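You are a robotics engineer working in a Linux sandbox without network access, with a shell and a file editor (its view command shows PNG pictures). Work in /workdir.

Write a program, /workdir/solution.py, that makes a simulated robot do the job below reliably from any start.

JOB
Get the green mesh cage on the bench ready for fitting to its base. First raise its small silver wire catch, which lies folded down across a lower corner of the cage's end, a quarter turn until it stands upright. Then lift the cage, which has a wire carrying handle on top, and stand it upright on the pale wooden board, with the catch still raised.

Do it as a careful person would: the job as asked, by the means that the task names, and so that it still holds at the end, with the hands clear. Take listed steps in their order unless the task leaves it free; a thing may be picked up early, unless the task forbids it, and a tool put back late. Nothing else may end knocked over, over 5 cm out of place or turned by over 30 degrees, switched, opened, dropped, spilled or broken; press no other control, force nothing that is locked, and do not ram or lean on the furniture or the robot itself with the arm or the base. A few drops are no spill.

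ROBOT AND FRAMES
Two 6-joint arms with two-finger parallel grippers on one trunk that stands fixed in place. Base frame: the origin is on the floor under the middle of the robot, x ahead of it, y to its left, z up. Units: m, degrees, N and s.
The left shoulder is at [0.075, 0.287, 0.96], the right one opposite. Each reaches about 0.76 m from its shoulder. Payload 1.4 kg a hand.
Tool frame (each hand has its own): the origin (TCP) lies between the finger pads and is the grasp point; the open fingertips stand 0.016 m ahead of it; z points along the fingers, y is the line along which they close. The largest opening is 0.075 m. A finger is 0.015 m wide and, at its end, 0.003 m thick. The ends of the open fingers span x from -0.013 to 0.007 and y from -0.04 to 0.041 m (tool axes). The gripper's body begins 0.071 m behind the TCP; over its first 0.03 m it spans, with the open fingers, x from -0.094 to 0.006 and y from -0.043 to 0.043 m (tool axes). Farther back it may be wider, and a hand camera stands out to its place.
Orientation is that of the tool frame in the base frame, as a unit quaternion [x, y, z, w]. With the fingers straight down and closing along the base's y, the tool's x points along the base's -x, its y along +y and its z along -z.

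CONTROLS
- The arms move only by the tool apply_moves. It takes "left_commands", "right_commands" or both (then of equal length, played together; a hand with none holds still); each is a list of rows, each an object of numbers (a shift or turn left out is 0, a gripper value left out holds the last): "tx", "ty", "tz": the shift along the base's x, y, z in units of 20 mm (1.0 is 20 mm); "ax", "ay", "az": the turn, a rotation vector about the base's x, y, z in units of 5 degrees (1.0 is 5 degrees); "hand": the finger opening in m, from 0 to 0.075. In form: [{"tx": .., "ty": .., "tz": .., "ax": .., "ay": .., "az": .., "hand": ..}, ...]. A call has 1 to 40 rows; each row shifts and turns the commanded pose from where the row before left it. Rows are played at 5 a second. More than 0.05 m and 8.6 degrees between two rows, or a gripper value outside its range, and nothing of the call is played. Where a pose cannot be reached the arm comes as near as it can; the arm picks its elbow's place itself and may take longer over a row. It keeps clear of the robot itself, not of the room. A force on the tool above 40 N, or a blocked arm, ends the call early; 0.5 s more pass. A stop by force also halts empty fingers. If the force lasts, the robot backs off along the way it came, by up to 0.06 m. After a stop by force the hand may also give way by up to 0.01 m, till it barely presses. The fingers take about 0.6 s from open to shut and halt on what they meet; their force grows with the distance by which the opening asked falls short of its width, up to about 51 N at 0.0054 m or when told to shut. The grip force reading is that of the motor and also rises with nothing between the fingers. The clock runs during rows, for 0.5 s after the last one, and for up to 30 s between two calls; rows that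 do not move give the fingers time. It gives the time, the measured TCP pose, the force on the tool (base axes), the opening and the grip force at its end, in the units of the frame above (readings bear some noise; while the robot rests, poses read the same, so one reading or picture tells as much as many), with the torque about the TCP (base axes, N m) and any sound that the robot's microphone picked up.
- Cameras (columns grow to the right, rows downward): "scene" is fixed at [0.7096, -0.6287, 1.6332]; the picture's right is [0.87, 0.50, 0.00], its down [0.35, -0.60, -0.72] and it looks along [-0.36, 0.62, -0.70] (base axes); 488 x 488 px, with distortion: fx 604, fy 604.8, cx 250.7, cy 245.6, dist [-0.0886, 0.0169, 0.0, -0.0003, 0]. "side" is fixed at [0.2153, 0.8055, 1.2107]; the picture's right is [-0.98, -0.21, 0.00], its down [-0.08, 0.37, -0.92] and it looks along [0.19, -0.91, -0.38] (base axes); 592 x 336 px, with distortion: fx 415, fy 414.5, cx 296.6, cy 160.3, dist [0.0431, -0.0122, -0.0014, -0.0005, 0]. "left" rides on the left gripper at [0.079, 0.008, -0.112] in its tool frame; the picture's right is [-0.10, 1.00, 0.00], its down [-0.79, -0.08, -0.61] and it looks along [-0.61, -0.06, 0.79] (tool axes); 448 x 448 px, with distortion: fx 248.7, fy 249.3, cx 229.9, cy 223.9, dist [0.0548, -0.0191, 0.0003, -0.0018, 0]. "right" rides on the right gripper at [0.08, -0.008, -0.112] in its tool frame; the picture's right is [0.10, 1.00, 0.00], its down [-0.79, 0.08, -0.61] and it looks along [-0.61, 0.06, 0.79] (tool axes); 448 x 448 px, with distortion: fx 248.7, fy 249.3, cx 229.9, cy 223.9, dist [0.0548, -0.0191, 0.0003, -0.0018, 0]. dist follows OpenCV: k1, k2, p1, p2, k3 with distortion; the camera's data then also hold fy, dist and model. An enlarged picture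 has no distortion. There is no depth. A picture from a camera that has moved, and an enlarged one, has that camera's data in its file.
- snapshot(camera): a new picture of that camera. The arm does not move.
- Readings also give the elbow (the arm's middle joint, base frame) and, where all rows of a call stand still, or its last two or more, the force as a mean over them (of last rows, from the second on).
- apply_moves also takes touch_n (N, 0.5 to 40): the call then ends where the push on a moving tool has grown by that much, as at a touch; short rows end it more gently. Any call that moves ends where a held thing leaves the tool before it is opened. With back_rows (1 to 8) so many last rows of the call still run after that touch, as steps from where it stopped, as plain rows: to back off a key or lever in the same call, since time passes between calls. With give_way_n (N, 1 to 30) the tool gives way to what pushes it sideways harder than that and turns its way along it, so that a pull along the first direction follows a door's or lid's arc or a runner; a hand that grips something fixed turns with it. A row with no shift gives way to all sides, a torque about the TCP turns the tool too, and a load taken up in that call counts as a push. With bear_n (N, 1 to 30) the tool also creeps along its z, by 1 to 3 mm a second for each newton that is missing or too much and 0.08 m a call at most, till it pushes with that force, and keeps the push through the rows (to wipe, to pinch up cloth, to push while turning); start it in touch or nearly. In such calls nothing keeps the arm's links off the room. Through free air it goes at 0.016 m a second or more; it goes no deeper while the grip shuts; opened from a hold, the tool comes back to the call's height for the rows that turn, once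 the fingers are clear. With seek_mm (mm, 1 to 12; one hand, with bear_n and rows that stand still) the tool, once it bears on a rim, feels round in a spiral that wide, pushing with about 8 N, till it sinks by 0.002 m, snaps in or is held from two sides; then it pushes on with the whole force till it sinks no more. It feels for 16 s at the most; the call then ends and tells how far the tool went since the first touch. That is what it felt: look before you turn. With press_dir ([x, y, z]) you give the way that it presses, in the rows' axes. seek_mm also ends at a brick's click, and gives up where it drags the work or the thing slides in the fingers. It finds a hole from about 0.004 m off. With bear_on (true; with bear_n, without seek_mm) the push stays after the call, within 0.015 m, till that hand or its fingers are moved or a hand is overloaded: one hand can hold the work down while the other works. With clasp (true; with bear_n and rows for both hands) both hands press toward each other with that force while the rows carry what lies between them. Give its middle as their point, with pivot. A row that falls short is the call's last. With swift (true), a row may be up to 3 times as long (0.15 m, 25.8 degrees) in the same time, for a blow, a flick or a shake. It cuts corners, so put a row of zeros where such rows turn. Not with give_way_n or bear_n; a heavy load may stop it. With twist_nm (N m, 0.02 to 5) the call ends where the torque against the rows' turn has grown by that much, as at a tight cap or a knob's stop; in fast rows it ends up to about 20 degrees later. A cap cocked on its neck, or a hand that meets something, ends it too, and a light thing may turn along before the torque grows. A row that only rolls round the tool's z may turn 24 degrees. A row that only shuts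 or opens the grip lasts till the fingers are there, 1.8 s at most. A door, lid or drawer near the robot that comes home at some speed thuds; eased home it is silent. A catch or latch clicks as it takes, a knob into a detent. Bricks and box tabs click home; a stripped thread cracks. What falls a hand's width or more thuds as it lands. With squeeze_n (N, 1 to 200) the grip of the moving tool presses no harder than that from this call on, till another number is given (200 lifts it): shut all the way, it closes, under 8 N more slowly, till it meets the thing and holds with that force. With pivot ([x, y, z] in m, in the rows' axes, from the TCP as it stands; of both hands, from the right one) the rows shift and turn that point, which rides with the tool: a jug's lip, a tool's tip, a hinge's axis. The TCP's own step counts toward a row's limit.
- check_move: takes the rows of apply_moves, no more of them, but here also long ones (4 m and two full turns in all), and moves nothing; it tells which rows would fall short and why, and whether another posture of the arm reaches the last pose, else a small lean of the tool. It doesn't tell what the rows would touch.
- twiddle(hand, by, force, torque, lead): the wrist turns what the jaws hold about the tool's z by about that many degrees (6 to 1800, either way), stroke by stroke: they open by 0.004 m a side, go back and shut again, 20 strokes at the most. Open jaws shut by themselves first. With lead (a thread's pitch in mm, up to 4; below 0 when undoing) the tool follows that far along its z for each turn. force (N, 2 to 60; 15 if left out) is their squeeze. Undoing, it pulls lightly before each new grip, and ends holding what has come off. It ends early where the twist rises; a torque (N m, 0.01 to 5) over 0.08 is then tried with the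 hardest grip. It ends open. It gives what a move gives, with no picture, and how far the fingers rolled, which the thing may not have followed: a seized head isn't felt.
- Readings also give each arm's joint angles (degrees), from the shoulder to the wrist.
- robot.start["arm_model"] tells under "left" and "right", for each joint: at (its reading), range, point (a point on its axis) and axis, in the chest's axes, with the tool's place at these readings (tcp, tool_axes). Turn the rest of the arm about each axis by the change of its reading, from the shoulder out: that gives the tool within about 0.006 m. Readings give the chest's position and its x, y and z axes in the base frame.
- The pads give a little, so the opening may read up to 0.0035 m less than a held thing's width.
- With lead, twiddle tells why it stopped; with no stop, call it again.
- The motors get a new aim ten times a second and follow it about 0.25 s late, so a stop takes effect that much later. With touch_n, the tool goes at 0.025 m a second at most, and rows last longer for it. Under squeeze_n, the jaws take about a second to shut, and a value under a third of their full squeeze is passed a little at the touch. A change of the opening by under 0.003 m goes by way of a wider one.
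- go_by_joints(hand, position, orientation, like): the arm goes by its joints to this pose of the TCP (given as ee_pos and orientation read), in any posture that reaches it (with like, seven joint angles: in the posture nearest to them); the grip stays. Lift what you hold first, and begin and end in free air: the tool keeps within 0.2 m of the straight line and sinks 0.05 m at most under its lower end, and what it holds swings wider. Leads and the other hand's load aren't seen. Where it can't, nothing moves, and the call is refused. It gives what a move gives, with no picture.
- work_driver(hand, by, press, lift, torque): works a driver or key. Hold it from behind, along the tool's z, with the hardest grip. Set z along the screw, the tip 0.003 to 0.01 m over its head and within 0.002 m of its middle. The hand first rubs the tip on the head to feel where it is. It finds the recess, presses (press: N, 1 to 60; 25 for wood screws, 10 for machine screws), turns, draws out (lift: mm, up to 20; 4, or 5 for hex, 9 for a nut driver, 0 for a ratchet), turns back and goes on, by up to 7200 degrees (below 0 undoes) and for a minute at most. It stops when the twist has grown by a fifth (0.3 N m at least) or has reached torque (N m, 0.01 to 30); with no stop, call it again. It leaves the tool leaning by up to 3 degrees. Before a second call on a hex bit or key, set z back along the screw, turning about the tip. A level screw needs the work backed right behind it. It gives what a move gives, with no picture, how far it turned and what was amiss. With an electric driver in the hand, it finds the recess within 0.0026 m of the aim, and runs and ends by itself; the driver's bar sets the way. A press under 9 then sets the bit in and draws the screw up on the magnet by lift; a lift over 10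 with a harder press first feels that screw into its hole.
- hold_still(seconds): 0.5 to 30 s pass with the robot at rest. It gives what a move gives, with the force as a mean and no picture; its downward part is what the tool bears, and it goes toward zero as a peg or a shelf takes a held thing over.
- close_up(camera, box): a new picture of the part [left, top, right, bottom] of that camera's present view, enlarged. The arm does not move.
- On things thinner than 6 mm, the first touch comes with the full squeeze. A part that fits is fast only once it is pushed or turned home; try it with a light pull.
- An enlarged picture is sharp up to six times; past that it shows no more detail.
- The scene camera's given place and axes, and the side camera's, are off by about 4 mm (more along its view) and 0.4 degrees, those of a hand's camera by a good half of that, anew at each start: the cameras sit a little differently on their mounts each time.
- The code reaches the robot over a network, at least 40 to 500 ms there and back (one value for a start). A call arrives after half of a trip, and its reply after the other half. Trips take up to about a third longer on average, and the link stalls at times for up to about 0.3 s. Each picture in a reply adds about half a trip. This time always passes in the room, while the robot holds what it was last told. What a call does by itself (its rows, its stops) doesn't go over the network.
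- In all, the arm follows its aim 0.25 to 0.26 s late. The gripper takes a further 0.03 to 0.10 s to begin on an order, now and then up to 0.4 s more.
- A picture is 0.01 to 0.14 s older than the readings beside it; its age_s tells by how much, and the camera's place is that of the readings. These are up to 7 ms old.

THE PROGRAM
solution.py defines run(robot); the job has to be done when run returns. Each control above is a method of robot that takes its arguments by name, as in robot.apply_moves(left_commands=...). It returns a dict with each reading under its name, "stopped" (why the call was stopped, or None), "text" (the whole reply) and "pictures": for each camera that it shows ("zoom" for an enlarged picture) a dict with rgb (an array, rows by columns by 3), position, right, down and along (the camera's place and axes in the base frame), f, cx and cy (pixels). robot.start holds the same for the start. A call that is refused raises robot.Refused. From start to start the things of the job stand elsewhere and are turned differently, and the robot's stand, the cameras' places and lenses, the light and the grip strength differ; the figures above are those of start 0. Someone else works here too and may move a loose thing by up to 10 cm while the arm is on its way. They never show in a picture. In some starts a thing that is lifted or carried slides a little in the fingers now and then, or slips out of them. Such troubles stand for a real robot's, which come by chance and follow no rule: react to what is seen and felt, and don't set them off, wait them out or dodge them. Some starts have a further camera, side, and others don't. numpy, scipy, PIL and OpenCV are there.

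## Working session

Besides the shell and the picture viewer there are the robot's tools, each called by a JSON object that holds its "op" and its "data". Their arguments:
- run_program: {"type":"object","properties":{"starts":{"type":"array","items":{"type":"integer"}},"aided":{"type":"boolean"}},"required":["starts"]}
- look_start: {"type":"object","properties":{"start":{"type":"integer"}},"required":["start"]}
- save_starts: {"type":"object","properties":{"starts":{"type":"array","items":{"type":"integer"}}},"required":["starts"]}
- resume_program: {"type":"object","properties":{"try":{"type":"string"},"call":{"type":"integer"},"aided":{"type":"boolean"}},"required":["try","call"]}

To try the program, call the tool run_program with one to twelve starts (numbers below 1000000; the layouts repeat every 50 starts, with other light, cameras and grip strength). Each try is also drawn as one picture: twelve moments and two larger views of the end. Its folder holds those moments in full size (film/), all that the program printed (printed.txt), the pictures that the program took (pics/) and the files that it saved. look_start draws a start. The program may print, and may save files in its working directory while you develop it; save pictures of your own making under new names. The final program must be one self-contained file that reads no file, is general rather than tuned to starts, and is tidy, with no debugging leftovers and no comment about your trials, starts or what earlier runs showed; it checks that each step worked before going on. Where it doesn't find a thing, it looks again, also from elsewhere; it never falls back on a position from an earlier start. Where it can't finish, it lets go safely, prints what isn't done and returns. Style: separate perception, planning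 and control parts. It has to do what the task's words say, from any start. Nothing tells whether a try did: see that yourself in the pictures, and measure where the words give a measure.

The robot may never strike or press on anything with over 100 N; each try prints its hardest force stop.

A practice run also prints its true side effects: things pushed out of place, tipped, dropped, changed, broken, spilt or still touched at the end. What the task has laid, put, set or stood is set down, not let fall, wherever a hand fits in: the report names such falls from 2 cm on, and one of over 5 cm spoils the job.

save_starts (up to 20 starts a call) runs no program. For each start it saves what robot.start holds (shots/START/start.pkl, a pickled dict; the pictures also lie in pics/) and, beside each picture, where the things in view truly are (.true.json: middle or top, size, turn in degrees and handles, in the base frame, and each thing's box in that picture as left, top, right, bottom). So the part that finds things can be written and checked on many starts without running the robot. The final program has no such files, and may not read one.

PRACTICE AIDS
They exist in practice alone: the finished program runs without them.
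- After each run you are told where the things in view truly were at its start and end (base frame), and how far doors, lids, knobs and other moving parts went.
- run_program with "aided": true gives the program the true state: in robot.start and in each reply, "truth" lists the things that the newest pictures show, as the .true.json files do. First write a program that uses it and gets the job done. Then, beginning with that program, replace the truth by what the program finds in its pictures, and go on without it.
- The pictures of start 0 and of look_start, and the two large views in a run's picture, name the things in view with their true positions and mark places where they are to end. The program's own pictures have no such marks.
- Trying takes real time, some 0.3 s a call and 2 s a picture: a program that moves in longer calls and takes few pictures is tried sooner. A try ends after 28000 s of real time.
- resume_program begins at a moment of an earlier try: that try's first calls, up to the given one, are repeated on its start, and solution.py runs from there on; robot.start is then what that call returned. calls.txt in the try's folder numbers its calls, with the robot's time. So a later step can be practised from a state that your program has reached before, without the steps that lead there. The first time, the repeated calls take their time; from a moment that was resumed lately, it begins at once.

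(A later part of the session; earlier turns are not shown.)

```bash
cd /workdir && cat src/22_board.py src/24_fingers.py src/26_camera.py
```

```text
def board_outline(view, board):
    return Wires(block_edges(BOARD_BLOCK, apply(inverse(board), view.camera[:3, 3])), 0.004)


def spot_board(view, count=6):
    """Likely poses of the board anywhere on the bench, as a pale rectangle of its size."""
    cell, height = 0.004, BOARD_TOP
    plan, xs, ys = plan_view(view, view.log[..., 1], height, cell)
    seen = cv2.erode(plan_view(view, view.clear, height, cell)[0], np.ones((7, 7)))
    plan = cv2.GaussianBlur(cv2.medianBlur(plan, 5), (0, 0), 1)
    slopes = np.array([cv2.Sobel(plan, -1, *order) / 8 * seen for order in ((1, 0), (0, 1))])
    slopes /= np.hypot(*slopes) + 0.06
    u, v = np.meshgrid(*2 * [np.arange(-38, 39) * cell])
    yaws = np.arange(0, 180, 3.0)
    scores = []
    for yaw in np.radians(yaws):
        a, b = u * np.cos(yaw) + v * np.sin(yaw), v * np.cos(yaw) - u * np.sin(yaw)
        depth = np.minimum(BOARD_HALF[0] - np.abs(a), BOARD_HALF[1] - np.abs(b))
        kernels = np.gradient(np.clip(depth / cell + 0.8, 0, 1).astype(np.float32))[::-1]
        scores.append(sum(cv2.filter2D(slope, -1, kernel, borderType=cv2.BORDER_CONSTANT)
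                          for slope, kernel in zip(slopes, kernels)))
    best, best_yaw = np.max(scores, 0), yaws[np.argmax(scores, 0)]
    return [level_pose(xs[column], ys[row], height, best_yaw[row, column])
            for row, column in highest_peaks(best, 11, count)]


def fit_board(view, board, doubt=0.012, turn_doubt=4.0):
    """The pose near the given one at which the board's edges lie on those of the picture."""
    outline = board_outline(view, board)
    for reach, turn_reach, count in ((doubt, turn_doubt, 17), (doubt / 6, turn_doubt / 6, 9)):
        ticks, yaws = np.linspace(-reach, reach, count), np.linspace(-turn_reach, turn_reach, count)
        shifts = np.array(list(itertools.product(ticks, ticks, [0.0])))
        scores = np.array([view.match(view.broad_edges, outline, board @ pose(turn(Z * yaw)), shifts)
                           for yaw in yaws])
        i, j = np.unravel_index(scores.argmax(), scores.shape)
        board = board @ pose(turn(Z * yaws[i])) @ pose(position=shifts[j])
    return board


def board_evidence(view, board):
    """The share of the rim, of what is in the picture, that is paler inside than outside."""
    (w, l) = BOARD_HALF
    rim = Wires(chain((w, l, 0), (w, -l, 0), (-w, -l, 0), (-w, l, 0), (w, l, 0)), 0.005)
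    outward = np.cross(Z, rim.directions)
    drop = BOARD_THICKNESS * (dot(apply(inverse(board), view.camera[:3, 3]) - rim.points, outward) > 0)
    inner = view.project(apply(board, rim.points - 0.005 * outward))
    outer = view.project(apply(board, rim.points + 0.005 * outward - drop[:, None] * Z))
    seen = view.inside(inner) & view.inside(outer)
    inside, outside = view.sample(view.plain[None, ..., 1], 0, np.array([inner, outer]))
    return (seen & (inside - outside > 0.12)).sum() / max(seen.sum(), 0.6 * len(seen))


def best_board(view, guesses):
    """The best fit of the board near any of the guesses."""
    return max((fit_board(view, guess) for guess in guesses),
               key=lambda fit: max(board_evidence(view, fit), 0.7)
               + view.match(view.broad_edges, board_outline(view, fit), fit)[0])


CATCH_ANGLES = np.arange(0, 90.1, 2.5)


def catch_scores(view, cage):
    """For each of CATCH_ANGLES, how well the catch's outline lies on edges of the picture."""
    ticks = np.arange(-2, 3) * 0.0003
    play = np.array(list(itertools.product(ticks, ticks, [0.0]))) @ view.camera[:3, :3].T
    scores = []
    for angle in CATCH_ANGLES:
        catch = cage @ pose(turn(Y * angle), CATCH_PIVOT)
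        eye = apply(inverse(catch), view.camera[:3, 3])
        scores.append(np.mean([view.match(view.edges, Wires(block_edges(block, eye), 0.001), catch,
                                          play @ catch[:3, :3])
                               for block in (CATCH_STRIP, CATCH_TAB)], 0).max())
    return np.array(scores)


def face_flap(view, cage):
    """Of the fitted cage and the same turned end for end, the one that has the flap where it is."""
    def merit(option):
        return (cage_evidence(view, option) + 0.2 * view.match(view.silver, SILVER, option)[0]
                + 0.5 * catch_scores(view, option).max())

    return max((cage, best_cage(view, shift_candidates(view, cage @ pose(turn(Z * 180)), 0.006, 2))), key=merit)


class Mount:
    """Where a hand camera truly sits on its gripper, learnt from the fingers in its pictures."""

    def __init__(self, nominal):
        self.nominal = nominal
        across, along = np.arange(-14, 15) * 0.0005, np.arange(-8, 9) * 0.001
        self.shifts = np.array(list(itertools.product(across, across, along))) @ nominal[:3, :3].T
        self.votes = -0.002 * dot(self.shifts, self.shifts) / 0.003 ** 2

    def learn(self, view, opening):
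        tool = view.camera @ inverse(self.nominal)
        self.votes += view.match(view.edges, finger_outline(opening), tool, self.shifts)

    @property
    def pose(self):
        return shifted(self.nominal, -self.shifts[self.votes.argmax()])

    def view(self, picture, tool, opening):
        view = View(picture)
        view.camera = tool @ self.pose
        for part in gripper_parts(opening):
            view.hide(apply(tool, part))
        return view


class Camera:
    """A camera at rest that overlooks the bench, with a correction for the error in its pose."""

    def __init__(self, robot, name):
        self.robot, self.name = robot, name
        self.correction = pose()
        self.calibrated = False
        self.picture = robot.start["pictures"][name]

    def view(self, picture):
        view = View(picture)
        view.camera = self.correction @ view.camera
        return view

    def look(self):
        self.picture = self.robot.snapshot(camera=self.name)["pictures"][self.name]
        return self.view(self.picture)

    def zoom(self, points):
        """An enlarged view that holds as much of these points as the camera sees."""
        whole = self.view(self.picture)
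        size = np.array([whole.width, whole.height])
        pixels = np.clip(whole.project(points), 0, size)
        half = (size - 2) / 2 * np.clip((np.ptp(pixels, axis=0) / size).max(), 1 / 6, 1)
        middle = np.clip((pixels.min(0) + pixels.max(0)) / 2, half, size - 1 - half)
        box = [int(value) for value in (*(middle - half), *(middle + half))]
        return self.view(self.robot.close_up(camera=self.name, box=box)["pictures"]["zoom"])

    def sight_cage(self, guess, doubt=0.02, turn_doubt=5):
        """An enlarged view, the cage's pose in it near the guess, and the evidence for that pose."""
        view = self.zoom(cage_corners(guess, max(0.02, 0.7 * doubt)))
        cage = fit_cage(view, guess, doubt, turn_doubt)
        return view, cage, cage_evidence(view, cage)

    def find_cage(self, known):
        """The cage's pose anywhere in view, or None; known is a list of former poses."""
        whole = self.look()
        guesses = [best_cage(whole, spot_cage(whole, BENCH_Z + BOARD_THICKNESS / 3))] + known
        for doubts, guess in itertools.product(((0.03, 8), (0.06, 22)), guesses):
            view, cage, evidence = self.sight_cage(guess, *doubts)
            if evidence > SEEN + 0.08:
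                return face_flap(view, cage)
        return None

    def sight_board(self, guesses):
        """The board's pose near one of the guesses, and the evidence for it, from an enlarged view."""
        view = self.zoom(np.vstack([apply(guess, 1.4 * BOARD_CORNERS) for guess in guesses]))
        board = best_board(view, guesses)
        return board, board_evidence(view, board)

    def find_board(self, near, radius):
        """The bare board's pose within radius of a pose, or None."""
        whole = self.look()
        guess = best_board(whole, [spot for spot in spot_board(whole) if distance(spot, near)[0] < radius]
                           + [at_height(near, BOARD_TOP)])
        board, evidence = self.sight_board([guess])
        return board if max(evidence, board_evidence(whole, board)) > 0.8 else None

    def catch_scores(self, cage):
        """The evidence for each of CATCH_ANGLES, or None if the catch's end is not in view."""
        view = self.zoom(apply(cage, CATCH_PIVOT + 0.04 * Y) + 0.115 * np.vstack([np.eye(3), -np.eye(3)]))
        cage = track_cage(view, cage)
        if cage_evidence(view, cage) < SEEN or not view.inside(view.project(apply(cage, CATCH_PIVOT))):
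            return None
        return catch_scores(view, cage)

    def calibrate(self, seen, actual):
        self.correction = actual @ inverse(seen) @ self.correction
        self.calibrated = True

    def level(self, cage, floor):
        """Correct this camera so that the cage, as it sees it, stands level at that height."""
        eye = self.view(self.picture).camera[:3, 3]
        rotation = turn(unit(np.cross(cage[:3, 2], Z)) * tilt_of(cage))
        levelled = pose(rotation, eye - rotation @ eye) @ cage
        levelled[2, 3] = floor
        self.calibrate(cage, levelled)
        return levelled
```

```bash
cd /workdir && cat src/30_arm.py src/35_room.py src/40_strokes.py src/45_carry.py
```

```text
# ======================================================================================
# Planning
# ======================================================================================

def dot(a, b):
    return (a * b).sum(-1)


class ArmModel:
    """Closed-form kinematics of one arm: swivel, three pitch joints, wrist yaw and roll."""

    def __init__(self, start, side):
        model = start["arm_model"][side]
        joints = [0, 1, 3, 4, 5, 6]
        chest = np.array(start["chest position"], float)
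        point = np.array(model["point"])[joints] + chest
        axis = np.array(model["axis"])[joints]
        at = np.array(model["at"])[joints]
        self.side = side
        self.limits = np.array(model["range"])[joints]
        self.mirror = np.sign(axis[0, 2])
        self.base = np.array([point[0, 0], point[0, 1], point[1, 2]])
        self.offset = np.linalg.norm(point[1] - self.base)
        self.upper = np.linalg.norm(point[2] - point[1])
        self.fore = np.linalg.norm(point[3] - point[2])
        outward = unit(point[1] - self.base)
        forearm = point[3] - point[2]
        self.bend = np.degrees(np.arctan2(forearm @ outward, forearm[2])) - at[1] - at[2]
        wrist = point[5] + axis[5] * ((point[4] - point[5]) @ axis[5])
        self.link = np.linalg.norm(wrist - point[3])
        tool = Rotation.from_quat(start[side + "_orientation"]).as_matrix()
        self.wrist_in_tool = tool.T @ (wrist - chest - np.array(model["tcp"]))

    def solve(self, tools):
        """For tool poses: joint angles, the chain (shoulder, elbow, pitch joint, wrist) and slack.

        The slack is what is left to the nearest joint limit or to the stretched arm, in degrees."""
        wrist = tools[..., :3, :3] @ self.wrist_in_tool + tools[..., :3, 3]
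        outward = unit((wrist - self.base) * [1, 1, 0])
        across = np.cross(Z, outward)
        ahead = tools[..., :3, 2]
        link = unit(ahead - across * dot(ahead, across)[..., None])
        shoulder = self.base + self.offset * outward
        pitch_joint = wrist - self.link * link
        span = pitch_joint - shoulder
        cosine = np.clip((dot(span, span) - self.upper ** 2 - self.fore ** 2)
                         / (2 * self.upper * self.fore), -1, 1)
        fold = np.arccos(cosine)
        lean = (np.arctan2(dot(span, outward), span[..., 2])
                - np.arctan2(self.fore * np.sin(fold), self.upper + self.fore * cosine))
        under = np.cross(across, link)
        swivel, lean_deg, fold_deg, pitch, yaw, roll = np.degrees([
            np.arctan2(outward[..., 1], outward[..., 0]), lean, fold,
            np.arctan2(dot(link, outward), link[..., 2]) % (2 * np.pi), np.arcsin(dot(ahead, across)),
            np.arctan2(-dot(under, tools[..., :3, 1]), dot(under, tools[..., :3, 0]))])
        elbow_angle = fold_deg - self.bend
        angles = np.stack([self.mirror * swivel, lean_deg, elbow_angle, pitch - lean_deg - elbow_angle,
                           90 - self.mirror * yaw, self.mirror * roll], -1)
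        elbow = shoulder + self.upper * (np.sin(lean)[..., None] * outward + np.cos(lean)[..., None] * Z)
        slack = np.minimum(np.minimum(angles - self.limits[:, 0], self.limits[:, 1] - angles).min(-1),
                           500 * (self.upper + self.fore - np.linalg.norm(span, axis=-1)) - 2)
        return angles, np.stack([shoulder, elbow, pitch_joint, wrist], -2), slack

    def forward(self, angles):
        """The tool poses at these joint angles."""
        swivel, lean, elbow, pitch, yaw, roll = np.radians(np.moveaxis(angles, -1, 0))[..., None]
        swivel, yaw, roll = self.mirror * swivel, self.mirror * (np.pi / 2 - yaw), self.mirror * roll
        outward = np.cos(swivel) * X + np.sin(swivel) * Y
        across = np.cross(Z, outward)
        upper, fore, link = (np.sin(a) * outward + np.cos(a) * Z
                             for a in (lean, lean + elbow + np.radians(self.bend), lean + elbow + pitch))
        ahead, under = np.cos(yaw) * link + np.sin(yaw) * across, np.cross(across, link)
        x = np.cos(roll) * under + np.sin(roll) * np.cross(ahead, under)
        rotation = np.stack([x, np.cross(ahead, x), ahead], -1)
        wrist = self.base + self.offset * outward + self.upper * upper + self.fore * fore + self.link * link
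        return pose(rotation, wrist - rotation @ self.wrist_in_tool)

    def slack(self, tools):
        return self.solve(tools)[2]


def hand_spheres(opening):
    """Spheres (x, y, z, radius) that cover the gripper and its camera, in the tool frame."""
    spheres = []
    for z, back, thick in FINGER_SECTIONS:
        spheres += [(x, way * (opening / 2 + thick), z, 0) for way in (-1, 1)
                    for x in np.linspace(back, 0.0065, 2 if z >= 0 else 3)]
    spheres += [(x, y, z, 0) for x in (-0.094, -0.044, 0.0065) for y in (-0.046, 0, 0.046)
                for z in (-0.062, -0.09)]
    spheres += [(-0.044, 0, z, 0.032) for z in (-0.12, -0.16)]
    spheres += [(0.089, 0, -0.122, 0.02), (0.055, 0, -0.122, 0.012), (0.025, 0, -0.122, 0.012)]
    return np.array(spheres)


class Box:
    def __init__(self, frame, low, high):
        self.into = inverse(frame @ pose(position=np.add(low, high) / 2))
        self.half = np.subtract(high, low) / 2

    def distance(self, points):
        flat = self.into[:3, :3] @ points.reshape(-1, 3).T + self.into[:3, 3:]
        beyond = np.abs(flat) - self.half[:, None]
        outside = np.sqrt((np.maximum(beyond, 0) ** 2).sum(0))
        return (outside + np.minimum(beyond.max(0), 0)).reshape(points.shape[:-1])


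STAND = [Box(pose(), (-0.1, -0.43, 0.8), (0.165, 0.43, 0.9)),
         Box(pose(), (-0.08, -0.04, 0.8), (0.0, 0.04, 2.0))]


def cage_boxes(cage):
    """The cage's body, its pull, its handle and the surface that it stands on."""
    return [Box(cage, (-0.065, -0.119, 0), (0.065, 0.115, 0.1035)),
            Box(cage, (-0.021, -0.14, 0.024), (0.021, -0.118, 0.027)),
            Box(cage, (-0.002, -0.041, 0.1), (0.002, 0.041, 0.136)),
            Box(cage, (-1, -1, -1), (1, 1, 0))]


def board_box(board):
    return Box(board, *BOARD_BLOCK)


def hand_room(tools, boxes, opening):
    """The room to spare between the hand and the boxes; parts far from the fingertips need more."""
    spheres = hand_spheres(opening)
    points = spheres[:, :3] @ np.swapaxes(tools[..., :3, :3], -1, -2) + tools[..., None, :3, 3]
    needed = spheres[:, 3] + 0.003 + 0.04 * np.linalg.norm(spheres[:, :3], axis=1)
    return (np.min([box.distance(points) for box in boxes], 0) - needed).min(-1)


def arm_room(chains, boxes):
    """The room to spare between forearm and wrist and the boxes."""
    shares = np.array([(0, 0.5, 0.5, 0), (0, 0.25, 0.75, 0), (0, 0, 1, 0), (0, 0, 0, 1)])
    return np.min([box.distance(shares @ chains) for box in boxes], 0).min(-1) - 0.065


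def plan_transit(model, start, goal, boxes, opening):
    """Tool poses along a smooth path in the joints that gives the boxes a wide berth, or None."""
    ends = np.array([start, goal])
    first, last = model.solve(ends)[0]
    spare = np.minimum(hand_room(ends, boxes, opening), 0.035) - 0.003
    low, high = np.minimum(model.limits[:, 0] + 6, np.minimum(first, last)), np.maximum(
        model.limits[:, 1] - 6, np.maximum(first, last))

    def joints(bulge, count):
        share = np.linspace(0, 1, count)[:, None]
        return np.clip(first + share * (last - first) + 4 * share * (1 - share) * bulge, low, high)

    random = np.random.default_rng(0)
    for size in (0, 3, 6, 10, 15, 20, 30, 45):
        bulges = random.normal(size=(24 if size else 1, 1, 6)) * size
        tools = model.forward(joints(bulges, 24))
        away = np.linalg.norm(tools[..., None, :3, 3] - ends[:, :3, 3], axis=-1)
        wanted = np.minimum((spare + 0.15 * away).min(-1), 0.04)
        room = np.minimum(hand_room(tools, boxes, opening) - wanted,
                          arm_room(model.solve(tools)[1], boxes) + 0.01).min(-1)
        if room.max() >= 0:
            return list(model.forward(joints(bulges[room.argmax()], 200)))
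    return None


RAISED = 92.0
PINCH_OPENING = 0.02
OFF_TAB = -0.018 * Y
TAB_IN_TOOL = np.array([0.0, 0.0, 0.0095])
FINGERTIP_CORNERS = np.array([(-0.005, 0, 0.016), (0.0065, 0, 0.016)])


@dataclasses.dataclass(frozen=True)
class Pinch:
    """A way to hold the tab of the catch: by its faces (skew 0) or by its edges (skew near -90).

    The hand twists with the catch, as a push sideways would slide the light cage along."""
    skew: float
    pitch: float
    camera_below: bool

    @property
    def by_faces(self):
        return self.skew == 0

    def tool(self, angles):
        """The tool's poses in the cage's frame with the catch at these angles."""
        rotation = turn(-X * self.pitch) @ turn(Y * 180 * self.camera_below) @ np.column_stack([Z, X, Y])
        rotation = turn(Y * self.skew) @ rotation
        position = -X * CATCH_LENGTH - rotation @ TAB_IN_TOOL
        position[1] = -0.0035 - (FINGERTIP_CORNERS @ rotation[1]).max()
        return pose(turn(np.multiply.outer(angles, Y)), CATCH_PIVOT) @ pose(rotation, position)

    def angle(self, tool, expected):
        """The catch's angle, given the pose in the cage's frame of the tool that holds its tab."""
        angles = expected + np.arange(-40, 40, 0.5)
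        strips = turn(np.outer(angles, Y)) @ -X
        if self.by_faces:
            return angles[np.abs(strips @ tool[:3, 1]).argmax()]
        return angles[np.abs((CATCH_PIVOT + CATCH_LENGTH * strips - tool[:3, 3]) @ tool[:3, 1]).argmin()]


PINCHES = [Pinch(skew, pitch, pitch < 45) for skew in (0, -103, -90, -76)
           for pitch in (26, 33, 40, 50, 56, 63, 70, 77, 85)]
Stroke = collections.namedtuple("Stroke", "side pinch end")


@functools.lru_cache
def pinch_table(angle):
    """Angles on the way up; for each pinch the poses on and before the tab, and how awkward they are.

    A low camera sees less of the cage than a high one, and least when it leans toward the pull."""
    angles = np.linspace(angle, RAISED, max(2, round((RAISED - angle) / 5) + 1))
    tools = np.array([pinch.tool(angles) for pinch in PINCHES])
    tools = np.stack([tools, shifted(tools, -0.025 * Y)], 2)
    room = hand_room(tools, cage_boxes(pose()), PINCH_OPENING).min(-1)
    awkward = np.array([abs(wrap(pinch.skew, 90)) / 40
                        + pinch.camera_below * (0.15 + np.maximum(-40 - pinch.skew - angles, 0) / 15)
                        for pinch in PINCHES])
    return angles, tools, np.where((room > 0) & (awkward < 1.6), awkward + 0.2 * (room < 0.002), np.inf)


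def plan_strokes(models, cages, boxes, angle, least_slack, ready=None, failed=()):
    """The cost and the strokes that best raise the catch from this angle; (inf, []) if none do.

    cages holds the cage's pose as each arm knows it. To begin with, the stroke that an arm is
    ready for is more welcome, and those that have failed are less so."""
    angles, tools, awkward = pinch_table(angle)
    strain = {}
    for side, cage in cages.items():
        _, chains, slack = models[side].solve(cage @ tools)
        slack = slack.min(-1)
        free = np.isfinite(awkward) & (slack > least_slack)
        if free.any():
            free[free] = np.minimum(hand_room(cage @ tools[free], boxes, PINCH_OPENING),
                                    arm_room(chains[free], boxes + cage_boxes(cage))).min(-1) > 0
        strain[side] = np.where(free, 8 / np.clip(slack, 1, 25) + awkward, np.inf)
    best = {len(angles) - 1: [(0.0, [])]}
    for begin in reversed(range(len(angles) - 1)):
        best[begin] = []
        for side in cages:
            worst = np.maximum.accumulate(strain[side][:, begin:], 1) + 1
            for stroke, bias in [(ready, -0.7)] + [(stroke, 0.3) for stroke in failed]:
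                if begin == 0 and stroke and stroke.side == side:
                    worst[PINCHES.index(stroke.pinch)] += bias
            best[begin].append(min(
                ((worst[:, end - begin].min() + cost + bool(rest and rest[0].side != side),
                  [Stroke(side, PINCHES[worst[:, end - begin].argmin()], angles[end])] + rest)
                 for end in range(begin + 1, len(angles)) for cost, rest in best[end]),
                key=lambda plan: plan[0]))
    cost, strokes = min(best[0], key=lambda plan: plan[0])
    return cost, strokes if np.isfinite(cost) else []


def share_in_sight(cameras, cage):
    """For poses of a hand camera, roughly how much of the cage it sees past the gripper."""
    local = (apply(cage, SPARSE_MESH.points[::23]) - cameras[:, None, :3, 3]) @ cameras[:, :3, :3]
    u, v = np.moveaxis(local[..., :2] / np.maximum(local[..., 2:], 0.01), -1, 0)
    return ((np.abs(u) < 0.85) & (np.abs(v) < 0.85) & (v < np.maximum(-0.12, 1.3 * np.abs(u) - 0.25))).mean(1)


def plan_standoff(model, mount, cage, grip, way, boxes, opening):
    """A pose back along way from the grip that has a good view and room for an unchecked move."""
    rear = -(grip @ mount)[:3, 2] * [1, 1, 0]
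    shifts = np.array([back * unit(way) + up * Z + side * unit(np.cross(way, Z)) + away * rear
                       for back in (0.007, 0.02, 0.035) for up in (0, 0.025, 0.05, 0.07, 0.09)
                       for side in (-0.025, 0, 0.025) for away in (0, 0.04, 0.08)])
    gate = shifted(grip, way)
    tools = cage @ shifted(gate, shifts)
    room = np.min([hand_room(cage @ shifted(gate, share * shifts), boxes, opening) / share
                   for share in (0.3, 0.6, 1)], 0)
    merit = (np.minimum(room, 0.035) + 0.3 * np.minimum(tools[:, 2, 3], BENCH_Z + 0.125)
             + 0.05 * share_in_sight(tools @ mount, cage) + 0.01 * np.minimum(model.slack(tools), 5)
             - 0.1 * np.linalg.norm(shifts, axis=1))
    return tools[merit.argmax()]


def twist_path(cage, tool, by):
    """Tool poses that swing a held tab about the catch's pivot, easing rather than pressing the cage."""
    shares = np.linspace(0, 1, 13)[1:]
    pivot = cage @ pose(position=CATCH_PIVOT)
    path = pivot @ pose(turn(np.outer(shares * by, Y))) @ inverse(pivot) @ tool
    return shifted(path, np.outer(np.sin(np.pi * shares), Z) * min(abs(by) / 45, 1) * 0.002)


def lookout_poses(model):
    """Poses from which the hand's camera overlooks the bench."""
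    return model.forward(np.array([(swivel, -5, 95, 70, 90, 0) for swivel in (20.0, 45.0)]))


def rest_pose(model):
    """The arm drawn in and swung out to its own side."""
    return model.forward(np.array([-70.0, 0.0, 90.0, 75.0, 90.0, 0.0]))


CARRY_HEIGHT = BENCH_Z + 0.031
LOAD_SAG = 0.005
HOLD_OPENING = 0.024
WIRE_IN_TOOL = np.array([-0.008, 0.0, -0.005])
GOOD_SLACK = 7.0
FOOTPRINT = Wires(chain((-0.065, 0.115, 0), (0.065, 0.115, 0), (0.073, -0.135, 0), (-0.065, -0.135, 0),
                        (-0.065, 0.115, 0)), 0.015).points
Carry = collections.namedtuple("Carry", "slack side hold goal")


def handle_hold(roll, pitch, half):
    """The tool's pose in the cage's frame with the handle's straight part deep between its jaws."""
    upright = turn(X * pitch) @ np.column_stack([-Y, -X, -Z])
    position = -upright @ WIRE_IN_TOOL
    position[2] = max(position[2], -0.022 - (FINGERTIP_CORNERS @ upright[2]).min())
    return pose(turn(Y * roll) @ turn(Z * half), HANDLE) @ pose(upright, position)


HOLDS = np.array([handle_hold(roll, pitch, half) for roll in range(-45, 46, 15)
                  for pitch in (-22, -11, 0, 14, 28, 42, 56) for half in (0, 180)])
HOLDS = HOLDS[hand_room(HOLDS, cage_boxes(pose())[:1], HOLD_OPENING) > 0.001]
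HOLD_TILTS = np.degrees(np.arccos(-HOLDS[:, 2, 2]))


def way_out(hold):
    """The shift, in the cage's frame, by which the open jaws come off the handle."""
    return -0.03 * unit(hold[:3, 2] * [1, 0.3, 1])


def carry_slack(model, holds, cage, goal):
    """For each hold, the arm's least slack while it takes the cage to the goal."""
    lifted, above = at_height(cage, CARRY_HEIGHT), at_height(goal, CARRY_HEIGHT)
    stations = np.array([cage, goal, lifted] + between(lifted, above, 0.06, 15))
    tools = stations[:, None] @ holds
    return np.where(hand_room(tools, STAND, HOLD_OPENING) > 0.01, model.slack(tools), -90).min(0)


def plan_carry(models, cage, goals, failed=()):
    """The best arm, hold and goal for taking the cage to one of the goals in one go.

    Holds like those of the failed carries are less welcome."""
    options = []
    for (side, model), goal in itertools.product(models.items(), goals):
        slack = carry_slack(model, HOLDS, cage, goal)
        merit = np.minimum(slack, 16) - (HOLD_TILTS / 27) ** 2 - abs(wrap(yaw_of(goal) - yaw_of(cage))) / 40
        for carry in failed:
            merit -= (carry.side == side) * 2 * np.maximum(1 - np.linalg.norm(HOLDS - carry.hold, axis=(1, 2)), 0)
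        options.append((merit.max(), Carry(slack[merit.argmax()], side, HOLDS[merit.argmax()], goal)))
    return max(options, key=lambda option: option[0])[1]


def seats(board):
    """The two poses in which the cage stands wholly on the board."""
    return [board, board @ pose(turn(Z * 180))]


def free_ground(cage, board):
    """The outline of the part of the bench that the two things, and the gap between them, take up."""
    points = np.vstack([apply(cage, FOOTPRINT), apply(board, BOARD_CORNERS)])
    return ConvexHull(points[:, :2]).equations


def resting_places(cage, board, ground):
    """Poses on the bench where the cage can be put down for a while, and the cost of each."""
    ticks = np.arange(-8, 9) * 0.025
    x, y, yaw = np.array(list(itertools.product(ticks, ticks, np.arange(-165, 181, 15)))).T
    places = pose(turn(np.outer(yaw + yaw_of(cage), Z)),
                  np.column_stack([x + cage[0, 3], y + cage[1, 3], np.full_like(x, BENCH_Z)]))
    rims = FOOTPRINT @ np.swapaxes(places[:, :3, :3], 1, 2) + places[:, None, :3, 3]
    beyond = (rims[..., :2] @ ground[:, :2].T + ground[:, 2]).max((1, 2))
    middle = (places[:, :2, 3] @ ground[:, :2].T + ground[:, 2]).max(1)
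    keep = (beyond < 0.08) & (middle < -0.04) & (board_box(board).distance(rims).min(1) > 0.025)
    cost = 12 * np.maximum(beyond, 0) + 2 * np.hypot(x, y) + np.abs(yaw) / 250
    return places[keep], cost[keep]


def linking_slack(models, cages, places):
    """For each cage pose and place, the slack of the best hold that suits both."""
    return np.max([np.minimum(model.slack(np.array(cages)[:, None, None] @ HOLDS),
                              model.slack(places[:, None] @ HOLDS)).max(-1) for model in models.values()], 0)


def plan_staging(models, cage, board, ground, angle):
    """A nearby place on the bench where the catch can be reached and the cage be taken, or None."""
    places, costs = resting_places(cage, board, ground)
    reachable = linking_slack(models, [cage], places)[0]
    costs = costs + 0.1 * np.maximum(12 - reachable, 0)
    best, best_cost = None, np.inf
    for index in np.argsort(costs):
        if costs[index] + 2.6 > best_cost:
            break
        shift, turned = distance(cage, places[index])
        if reachable[index] < 3 or (shift < 0.02 and turned < 10):
            continue
        cost = costs[index] + plan_strokes(models, dict.fromkeys(models, places[index]),
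                                           STAND + [board_box(board)], angle, GOOD_SLACK + 4)[0]
        if cost < best_cost and plan_carry(models, cage, [places[index]]).slack >= 3:
            best, best_cost = places[index], cost
    return best


def plan_delivery(models, cage, board, ground):
    """A seat on the board or, if no arm gets the cage there in one go, a place on the way; or None."""
    direct = plan_carry(models, cage, seats(board))
    if direct.slack >= GOOD_SLACK:
        return direct.goal
    places, costs = resting_places(cage, board, ground)
    askew = board @ pose(turn(np.outer(np.arange(0, 360, 15), Z)))
    places, costs = np.concatenate([places, askew]), np.r_[costs, np.ones(len(askew))]
    there, *onward = linking_slack(models, [cage] + seats(board), places)
    merit = np.minimum(np.minimum(there, np.max(onward, 0)), 14) - 5 * costs - 100 * (there < 3)
    for index in np.argsort(-merit)[:30]:
        first = plan_carry(models, cage, [places[index]])
        second = plan_carry(models, places[index], seats(board))
        if first.slack >= 3 and min(first.slack, second.slack) > direct.slack + 2:
            return first.goal
    return direct.goal if direct.slack > 0 else None
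```

```bash
cd /workdir && cat src/60_control.py src/70_job.py
```

```text
# ======================================================================================
# Control
# ======================================================================================

class Setback(Exception):
    """A step did not work out; the job is taken up again from a fresh look."""


class Arm:
    """One arm. Moves are sent as steps from where it is read to be, which takes up its sag."""

    def __init__(self, robot, side):
        self.robot, self.side = robot, side
        self.model = ArmModel(robot.start, side)
        self.note(robot.start)
        view = View(robot.start["pictures"][side])
        self.mount = Mount(inverse(self.tool) @ view.camera)
        self.mount.learn(view, self.opening)

    def note(self, reply):
        self.tool = pose(Rotation.from_quat(reply[self.side + "_orientation"]).as_matrix(),
                         reply[self.side + "_ee_pos"])
        self.opening = reply[self.side + "_opening"]

    def play(self, rows, **options):
        for first in range(0, len(rows), 40):
            try:
                reply = self.robot.apply_moves(**{self.side + "_commands": rows[first:first + 40]}, **options)
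            except self.robot.Refused as refusal:
                raise Setback(f"a move of the {self.side} arm was refused: {refusal}") from refusal
            self.note(reply)
            if reply["stopped"]:
                raise Setback(f"the {self.side} arm stopped: {reply['stopped']}")

    def follow(self, path, step, step_turn):
        """Move through the poses, by at most step and step_turn a row, easing in and out."""
        path = [self.tool] + list(path)
        effort = np.cumsum([0] + [max(np.divide(distance(a, b), (step, step_turn))) + 1e-9
                                  for a, b in zip(path, path[1:])])
        count = int(effort[-1]) + 2
        strides = np.r_[0.5, np.ones(count - 2), 0.5]
        places = np.interp(np.cumsum(strides) / strides.sum() * effort[-1], effort, np.arange(len(path)))
        rows, last = [], self.tool
        for place in places:
            index = min(int(place), len(path) - 2)
            here = blend(path[index], path[index + 1], place - index)
            shift, rotvec = gap(last, here)
            rows.append(dict(zip(("tx", "ty", "tz", "ax", "ay", "az"), map(float, (*shift / 0.02, *rotvec / 5)))))
            last = here
        self.play(rows + [{}])

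    def move(self, tool, step=0.008):
        self.follow([tool], step, 4)

    def rise(self, layer):
        """Draw the hand straight up out of a layer, as far as the arm goes that way."""
        path = shifted(self.tool, np.outer(np.arange(1, 16) * 0.01, Z))
        useful = ((hand_room(path, [layer], self.opening) < 0.01)
                  & (self.model.slack(path) > min(self.model.slack(self.tool) - 1, 3)))
        if useful[0]:
            self.move(path[np.logical_and.accumulate(useful)][-1], 0.025)

    def travel(self, goal, boxes):
        path = plan_transit(self.model, self.tool, goal, boxes, self.opening)
        if path is None:
            raise Setback(f"the {self.side} arm has no free path")
        self.follow(path, 0.04, 8)

    def open(self, width):
        self.play([{"hand": width}, {}, {}])

    def shut(self, squeeze):
        self.play([{"hand": 0.0}, {}, {}], squeeze_n=squeeze)

    def look(self, learn=False):
        """A view from the hand camera, placed by the arm's reading, without the gripper."""
        picture = self.robot.snapshot(camera=self.side)["pictures"][self.side]
        if learn:
            self.mount.learn(View(picture), self.opening)
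        return self.mount.view(picture, self.tool, self.opening)


UPRIGHT = 84.0
TAB_SQUEEZE, HANDLE_SQUEEZE = 12, 200
FACE_WIDTHS, EDGE_WIDTHS, HANDLE_WIDTHS = (0.0005, 0.0035), (0.005, 0.0095), (0.0012, 0.007)
BENCH_LAYER = Box(pose(), (0.2, -1, 0), (1, 1, BENCH_Z + 0.13))


class Job:
    """What is known of the bench, and the steps that change it."""

    def __init__(self, robot):
        self.robot = robot
        self.arms = {side: Arm(robot, side) for side in ("left", "right")}
        self.models = {side: arm.model for side, arm in self.arms.items()}
        self.cameras = [Camera(robot, name) for name in ("scene", "side") if name in robot.start["pictures"]]
        self.cage = self.board = self.ground = None
        self.sighted = {}  # the cage as each hand camera last saw it, in the frame of that arm's readings
        self.angle = 0.0
        self.failed_strokes, self.failed_carries = [], []
        self.deliveries = 0

    # ---------------------------------------------------------------- looking

    def cage_for(self, side):
        return self.sighted.get(side, self.cage)

    def obstacles(self, side):
        if self.cage is None:
            return STAND + [BENCH_LAYER]
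        return STAND + [board_box(self.board)] + cage_boxes(self.cage_for(side))

    def floor_under(self, cage):
        over = self.board is not None and (np.abs(apply(inverse(self.board), cage[:3, 3])[:2]) < BOARD_HALF).all()
        return BOARD_TOP if over else BENCH_Z

    def rest_arms(self, but=None):
        for side, arm in self.arms.items():
            if arm is not but and distance(arm.tool, rest_pose(arm.model))[0] > 0.04:
                arm.rise(BENCH_LAYER)
                arm.travel(rest_pose(arm.model), self.obstacles(side))

    def viewpoints(self):
        """The fixed cameras and then, for as long as more are asked for, the hand cameras."""
        yield from self.cameras
        for side, arm in self.arms.items():
            self.rest_arms(but=arm)
            for lookout in lookout_poses(arm.model):
                arm.travel(lookout, STAND + [BENCH_LAYER])
                yield Camera(self.robot, side)

    def locate_board(self, camera, cage):
        """The board's pose: under the cage if that stands raised, else bare; or None."""
        if self.board is None:
            return camera.find_board(cage, 0.5)
        if cage_corners(cage)[:, 2].min() > BOARD_TOP - 0.007:
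            return camera.sight_board([self.board, at_height(cage, BOARD_TOP)])[0]
        board = camera.find_board(self.board, 0.15)
        if board is None and board_box(self.board).distance(apply(cage, FOOTPRINT)).min() < 0.01:
            return camera.sight_board([self.board])[0]
        return board

    def survey(self):
        """With the arms out of the way, find the cage and the board and read the catch's angle."""
        self.rest_arms()
        cage = board = None
        scores = []
        for camera in self.viewpoints():
            found = camera.find_cage([known for known in (cage, self.cage) if known is not None][:1])
            if found is not None:
                if not camera.calibrated and cage is not None and distance(found, cage)[1] < 10:
                    camera.calibrate(found, cage)
                elif not camera.calibrated:
                    found = camera.level(found, self.floor_under(found))
                cage = found if cage is None else cage
                scores.append(camera.catch_scores(cage))
            for witness in dict.fromkeys([camera] + self.cameras):
                if board is None and cage is not None and witness.calibrated:
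                    board = self.locate_board(witness, cage)
            if board is not None and camera not in self.cameras[:-1]:
                break
        self.rest_arms()
        if board is None:
            raise Setback(f"the {'cage' if cage is None else 'board'} was not found")
        if self.cage is None or np.abs(cage_corners(self.cage) - cage_corners(cage)).max() > 0.03:
            self.failed_strokes = []
        self.cage, self.board, self.sighted = cage, board, {}
        if self.ground is None:
            self.ground = free_ground(cage, board)
        self.read_catch([score for score in scores if score is not None])

    def read_catch(self, scores):
        """Change the catch's believed angle where the pictures clearly show another."""
        if scores:
            total = np.mean(scores, 0)
            if total.max() > total[np.abs(CATCH_ANGLES - np.clip(self.angle, 0, 90)) <= 5].max() + 0.05:
                self.angle = CATCH_ANGLES[total.argmax()]

    def glimpse(self, arm, doubt=None, learn=False):
        """The hand camera's view if that shows the cage where it was, or within doubt of it; or None."""
        view, guess = arm.look(learn), self.cage_for(arm.side)
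        cage = fit_cage(view, guess, doubt, 7) if doubt else track_cage(view, guess)
        if not doubt and cage_evidence(view, cage) < SEEN + 0.05:
            cage = fit_cage(view, guess, 0.02, 7)
        if cage_evidence(view, cage) < SEEN:
            return None
        self.sighted[arm.side] = cage
        return view

    def sight(self, arm, doubt=None, learn=False):
        view = self.glimpse(arm, doubt, learn)
        if view is None:
            raise Setback(f"the {arm.side} hand's camera does not see the cage where it should be")
        return view

    def watch_cage(self, arm):
        """Measure how the cage hangs in the fingers, and where it is by the best fixed camera."""
        expected = self.sighted[arm.side]
        in_hand = self.glimpse(arm) is not None
        self.cage = self.cage @ inverse(expected) @ self.sighted[arm.side]
        sightings = []
        for camera in self.cameras:
            if camera.calibrated and all(evidence < CLEARLY_SEEN for _, _, evidence in sightings):
                sightings.append(camera.sight_cage(self.cage))
        _, cage, evidence = max(sightings, key=lambda sighting: sighting[2], default=(None, None, 0))
        if evidence > SEEN:
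            self.cage = cage
        elif not in_hand:
            raise Setback("the cage has swung in the fingers")

    def watch_board(self):
        """Look for the board again, and return how it has moved."""
        for camera in self.cameras:
            board = camera.find_board(self.board, 0.15)
            if board is not None:
                board = min(seats(board), key=lambda seat: distance(seat, self.board)[1])
                motion, self.board = board @ inverse(self.board), board
                return motion
        return pose()

    # ---------------------------------------------------------------- reaching

    def poise(self, arm, grip, way, opening):
        """Bring the open jaws near a grip, given in the cage's frame, and find the cage from there."""
        self.rest_arms(but=arm)
        if arm.opening > 0.05:
            arm.look(learn=True)
        arm.open(opening)
        cage, boxes = self.cage_for(arm.side), self.obstacles(arm.side)
        arm.travel(plan_standoff(arm.model, arm.mount.pose, cage, grip, way, boxes, opening), boxes)
        view = self.sight(arm, doubt=0.03, learn=True)
        if distance(cage @ grip, self.sighted[arm.side] @ grip)[0] > 0.04:
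            raise Setback("the cage is not where it was")
        return view

    def close_in(self, arm, grip, way):
        """Steer the open jaws onto the grip by the hand's camera, in shrinking steps."""
        on_the_way = between(inverse(self.sighted[arm.side]) @ arm.tool, shifted(grip, way), 0.05, 10)
        stops = [(target, 0.02) for target in on_the_way[:-1]]
        stops += [(on_the_way[-1], 0.005), (shifted(grip, way / 3), 0.003), (grip, 0.002)]
        for target, tolerance in stops:
            for _ in range(5):
                arm.move(self.sighted[arm.side] @ target, min(2 * tolerance, 0.012))
                self.sight(arm, learn=tolerance > 0.004)
                miss = np.abs(gap(target, inverse(self.sighted[arm.side]) @ arm.tool)[0]).max()
                if miss < tolerance:
                    break
            if miss > 2 * tolerance:
                raise Setback(f"the {arm.side} hand does not get to its grip")

    def let_go(self, arm, way, opening):
        arm.open(opening)
        arm.move(shifted(arm.tool, self.cage_for(arm.side)[:3, :3] @ way * 1.4))

    # ---------------------------------------------------------------- the catch

    def next_stroke(self, least_slack, ready=None):
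        strokes = plan_strokes(self.models, {side: self.cage_for(side) for side in self.arms},
                               STAND + [board_box(self.board)], self.angle, least_slack, ready,
                               self.failed_strokes)[1]
        return strokes[0] if strokes else None

    def feel_catch(self, arm, pinch, doubt=None):
        """Check that the jaws hold the tab, and tell the catch's angle from where they are."""
        low, high = FACE_WIDTHS if pinch.by_faces else EDGE_WIDTHS
        if not low < arm.opening < high:
            raise Setback("the jaws do not hold the catch")
        if self.glimpse(arm, doubt):
            self.angle = pinch.angle(inverse(self.sighted[arm.side]) @ arm.tool, self.angle)

    def twist(self, arm, stroke):
        """Swing the held tab up to the stroke's end."""
        for _ in range(3):
            path = twist_path(self.sighted[arm.side], arm.tool, stroke.end - self.angle)
            path = path[np.minimum.accumulate(arm.model.slack(path)) > 0]
            if not len(path):
                break
            self.angle += gap(arm.tool, path[-1])[1] @ self.sighted[arm.side][:3, 1]
            arm.follow(path, 0.004, 4)
            self.feel_catch(arm, stroke.pinch, doubt=0.015)
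            if self.angle > stroke.end - 5:
                break

    def make_stroke(self, arm, stroke):
        try:
            self.close_in(arm, stroke.pinch.tool(self.angle), OFF_TAB)
            arm.shut(TAB_SQUEEZE)
            self.feel_catch(arm, stroke.pinch)
            self.twist(arm, stroke)
        finally:
            self.let_go(arm, OFF_TAB, PINCH_OPENING)

    def raise_catch(self):
        """Raise the catch stroke by stroke, planning anew whenever a hand camera has had a look."""
        ready = None
        for _ in range(10):
            stroke = self.next_stroke(2.0, ready)
            if stroke is None:
                raise Setback("the catch is out of reach")
            arm = self.arms[stroke.side]
            try:
                if ready and (ready.side, ready.pinch) == (stroke.side, stroke.pinch):
                    self.make_stroke(arm, stroke)
                    ready = None
                else:
                    view = self.poise(arm, stroke.pinch.tool(self.angle), OFF_TAB, PINCH_OPENING)
                    self.read_catch([catch_scores(view, self.sighted[arm.side])])
                    ready = stroke
            except Setback:
                self.failed_strokes.append(stroke)
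                raise
            if self.angle >= UPRIGHT:
                return

    # ---------------------------------------------------------------- carrying

    def holds_handle(self, arm):
        return HANDLE_WIDTHS[0] < arm.opening < HANDLE_WIDTHS[1]

    def tote(self, arm, goal, step=0.015):
        """Move the held cage to a pose, and look where it has got to."""
        cage, tool = self.cage, arm.tool
        offset = apply(self.sighted[arm.side], HANDLE) - apply(cage, HANDLE)
        hold = inverse(shifted(cage, offset)) @ tool
        path = shifted(np.array(between(cage, goal, 0.01, 3)), offset) @ hold
        if arm.model.slack(path).min() < min(arm.model.slack(tool), 0) - 1:
            raise Setback(f"the {arm.side} arm cannot take the cage there")
        try:
            arm.follow(path, step, 4)
        finally:
            self.cage = shifted(arm.tool @ inverse(hold), -offset)
            self.sighted = {arm.side: arm.tool @ inverse(tool) @ self.sighted[arm.side]}
        if not self.holds_handle(arm):
            raise Setback("the cage has left the fingers")
        self.watch_cage(arm)

    def lift(self, arm):
        """Raise the held cage, level, until it would clear the board."""
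        for _ in range(4):
            if cage_corners(self.cage)[:, 2].min() > CARRY_HEIGHT - 0.009:
                return
            self.tote(arm, at_height(self.cage, CARRY_HEIGHT + LOAD_SAG), 0.008)

    def fly(self, arm, goal):
        """Take the held cage to just above the goal, checking it on the way."""
        if np.abs(cage_corners(self.cage) - cage_corners(goal))[:, :2].max() > 0.02:
            for station in between(at_height(self.cage, CARRY_HEIGHT), at_height(goal, CARRY_HEIGHT), 0.1, 30):
                self.lift(arm)
                self.tote(arm, station)

    def land(self, arm, goal):
        """Line the held cage up over the goal and lower it until it stands."""
        for height in (0.013, 0.007):
            for _ in range(4):
                self.tote(arm, shifted(goal, height * Z), 0.005)
                if np.abs(cage_corners(self.cage) - cage_corners(goal))[:, :2].max() < height / 2:
                    break
        for _ in range(4):
            self.tote(arm, at_height(self.cage, goal[2, 3] - 0.002), 0.003)
            if self.cage[2, 3] < goal[2, 3] + 0.002:
                break

    def deliver(self, arm, goal):
        """Take the held cage to the goal, which moves along with the board if it lies on that."""
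        follows_board = self.floor_under(goal) > BENCH_Z
        for _ in range(3):
            self.fly(arm, goal)
            motion = self.watch_board()
            goal = motion @ goal if follows_board else goal
            if np.linalg.norm((goal - self.cage)[:2, 3]) < 0.03:
                break
        self.land(arm, goal)

    def put_back(self, arm, origin):
        """Set the held cage down where it came from or, failing that, where it is."""
        try:
            self.deliver(arm, origin)
        except Setback:
            if self.holds_handle(arm):
                height = self.floor_under(self.cage) + np.hypot(HANDLE[2], CAGE_HALF[0])
                arm.move(shifted(arm.tool, min(height - apply(self.cage, HANDLE)[2], 0) * Z), 0.003)

    def carry(self, goal):
        """Take the cage by its handle and stand it at the goal."""
        plan = plan_carry(self.models, self.cage, [goal], self.failed_carries)
        arm, way, origin = self.arms[plan.side], way_out(plan.hold), self.cage
        try:
            self.poise(arm, plan.hold, way, HOLD_OPENING)
            self.close_in(arm, plan.hold, way)
            arm.shut(HANDLE_SQUEEZE)
            if not self.holds_handle(arm):
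                raise Setback("the jaws do not hold the handle")
            self.watch_cage(arm)
            self.lift(arm)
            if distance(self.sighted[arm.side] @ plan.hold, arm.tool)[0] > 0.012:
                raise Setback("the handle has slid toward the fingertips")
            self.deliver(arm, goal)
        except Setback:
            self.failed_carries.append(plan)
            if self.holds_handle(arm):
                self.put_back(arm, origin)
            raise
        finally:
            self.let_go(arm, way, HOLD_OPENING)

    # ---------------------------------------------------------------- the whole

    def is_placed(self):
        """Whether the cage stands level on the board; a wider overhang passes once it was redone."""
        if self.cage is None:
            return False
        corners = apply(inverse(self.board), cage_corners(self.cage))
        overhang = (np.abs(corners[:, :2]) - BOARD_HALF).max()
        return (tilt_of(self.cage) < 2.5 and corners[:, 2].min() > -0.008
                and overhang < (0.003 if self.deliveries < 3 else 0.012))

    def step(self):
        """Look, and do the next thing that is needed. Returns True once nothing is."""
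        self.survey()
        if self.angle < UPRIGHT and self.next_stroke(4.5 + 1.5 * len(self.failed_strokes) ** 2):
            self.raise_catch()
            return False
        if self.angle < UPRIGHT:
            print("The catch is out of reach where the cage stands; turning the cage to face an arm.")
            goal = plan_staging(self.models, self.cage, self.board, self.ground, self.angle)
        elif self.is_placed():
            return True
        else:
            goal = plan_delivery(self.models, self.cage, self.board, self.ground)
            self.deliveries += 1
        if goal is None:
            raise Setback("no arm can carry the cage from where it stands")
        self.carry(goal)
        return False

    def left_to_do(self):
        return ([] if self.angle >= UPRIGHT else ["the catch is not raised"]) + (
            [] if self.is_placed() else ["the cage does not stand on the board"])


def run(robot):
    job = Job(robot)
    for action in [job.step] * 16 + [job.survey]:
        try:
            if action():
                break
        except Setback as setback:
            print(f"Setback: {setback}.")
    if job.left_to_do():
        print(f"Not done: {' and '.join(job.left_to_do())}.")
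    else:
        print("Done: the catch is raised and the cage stands on the board.")
```

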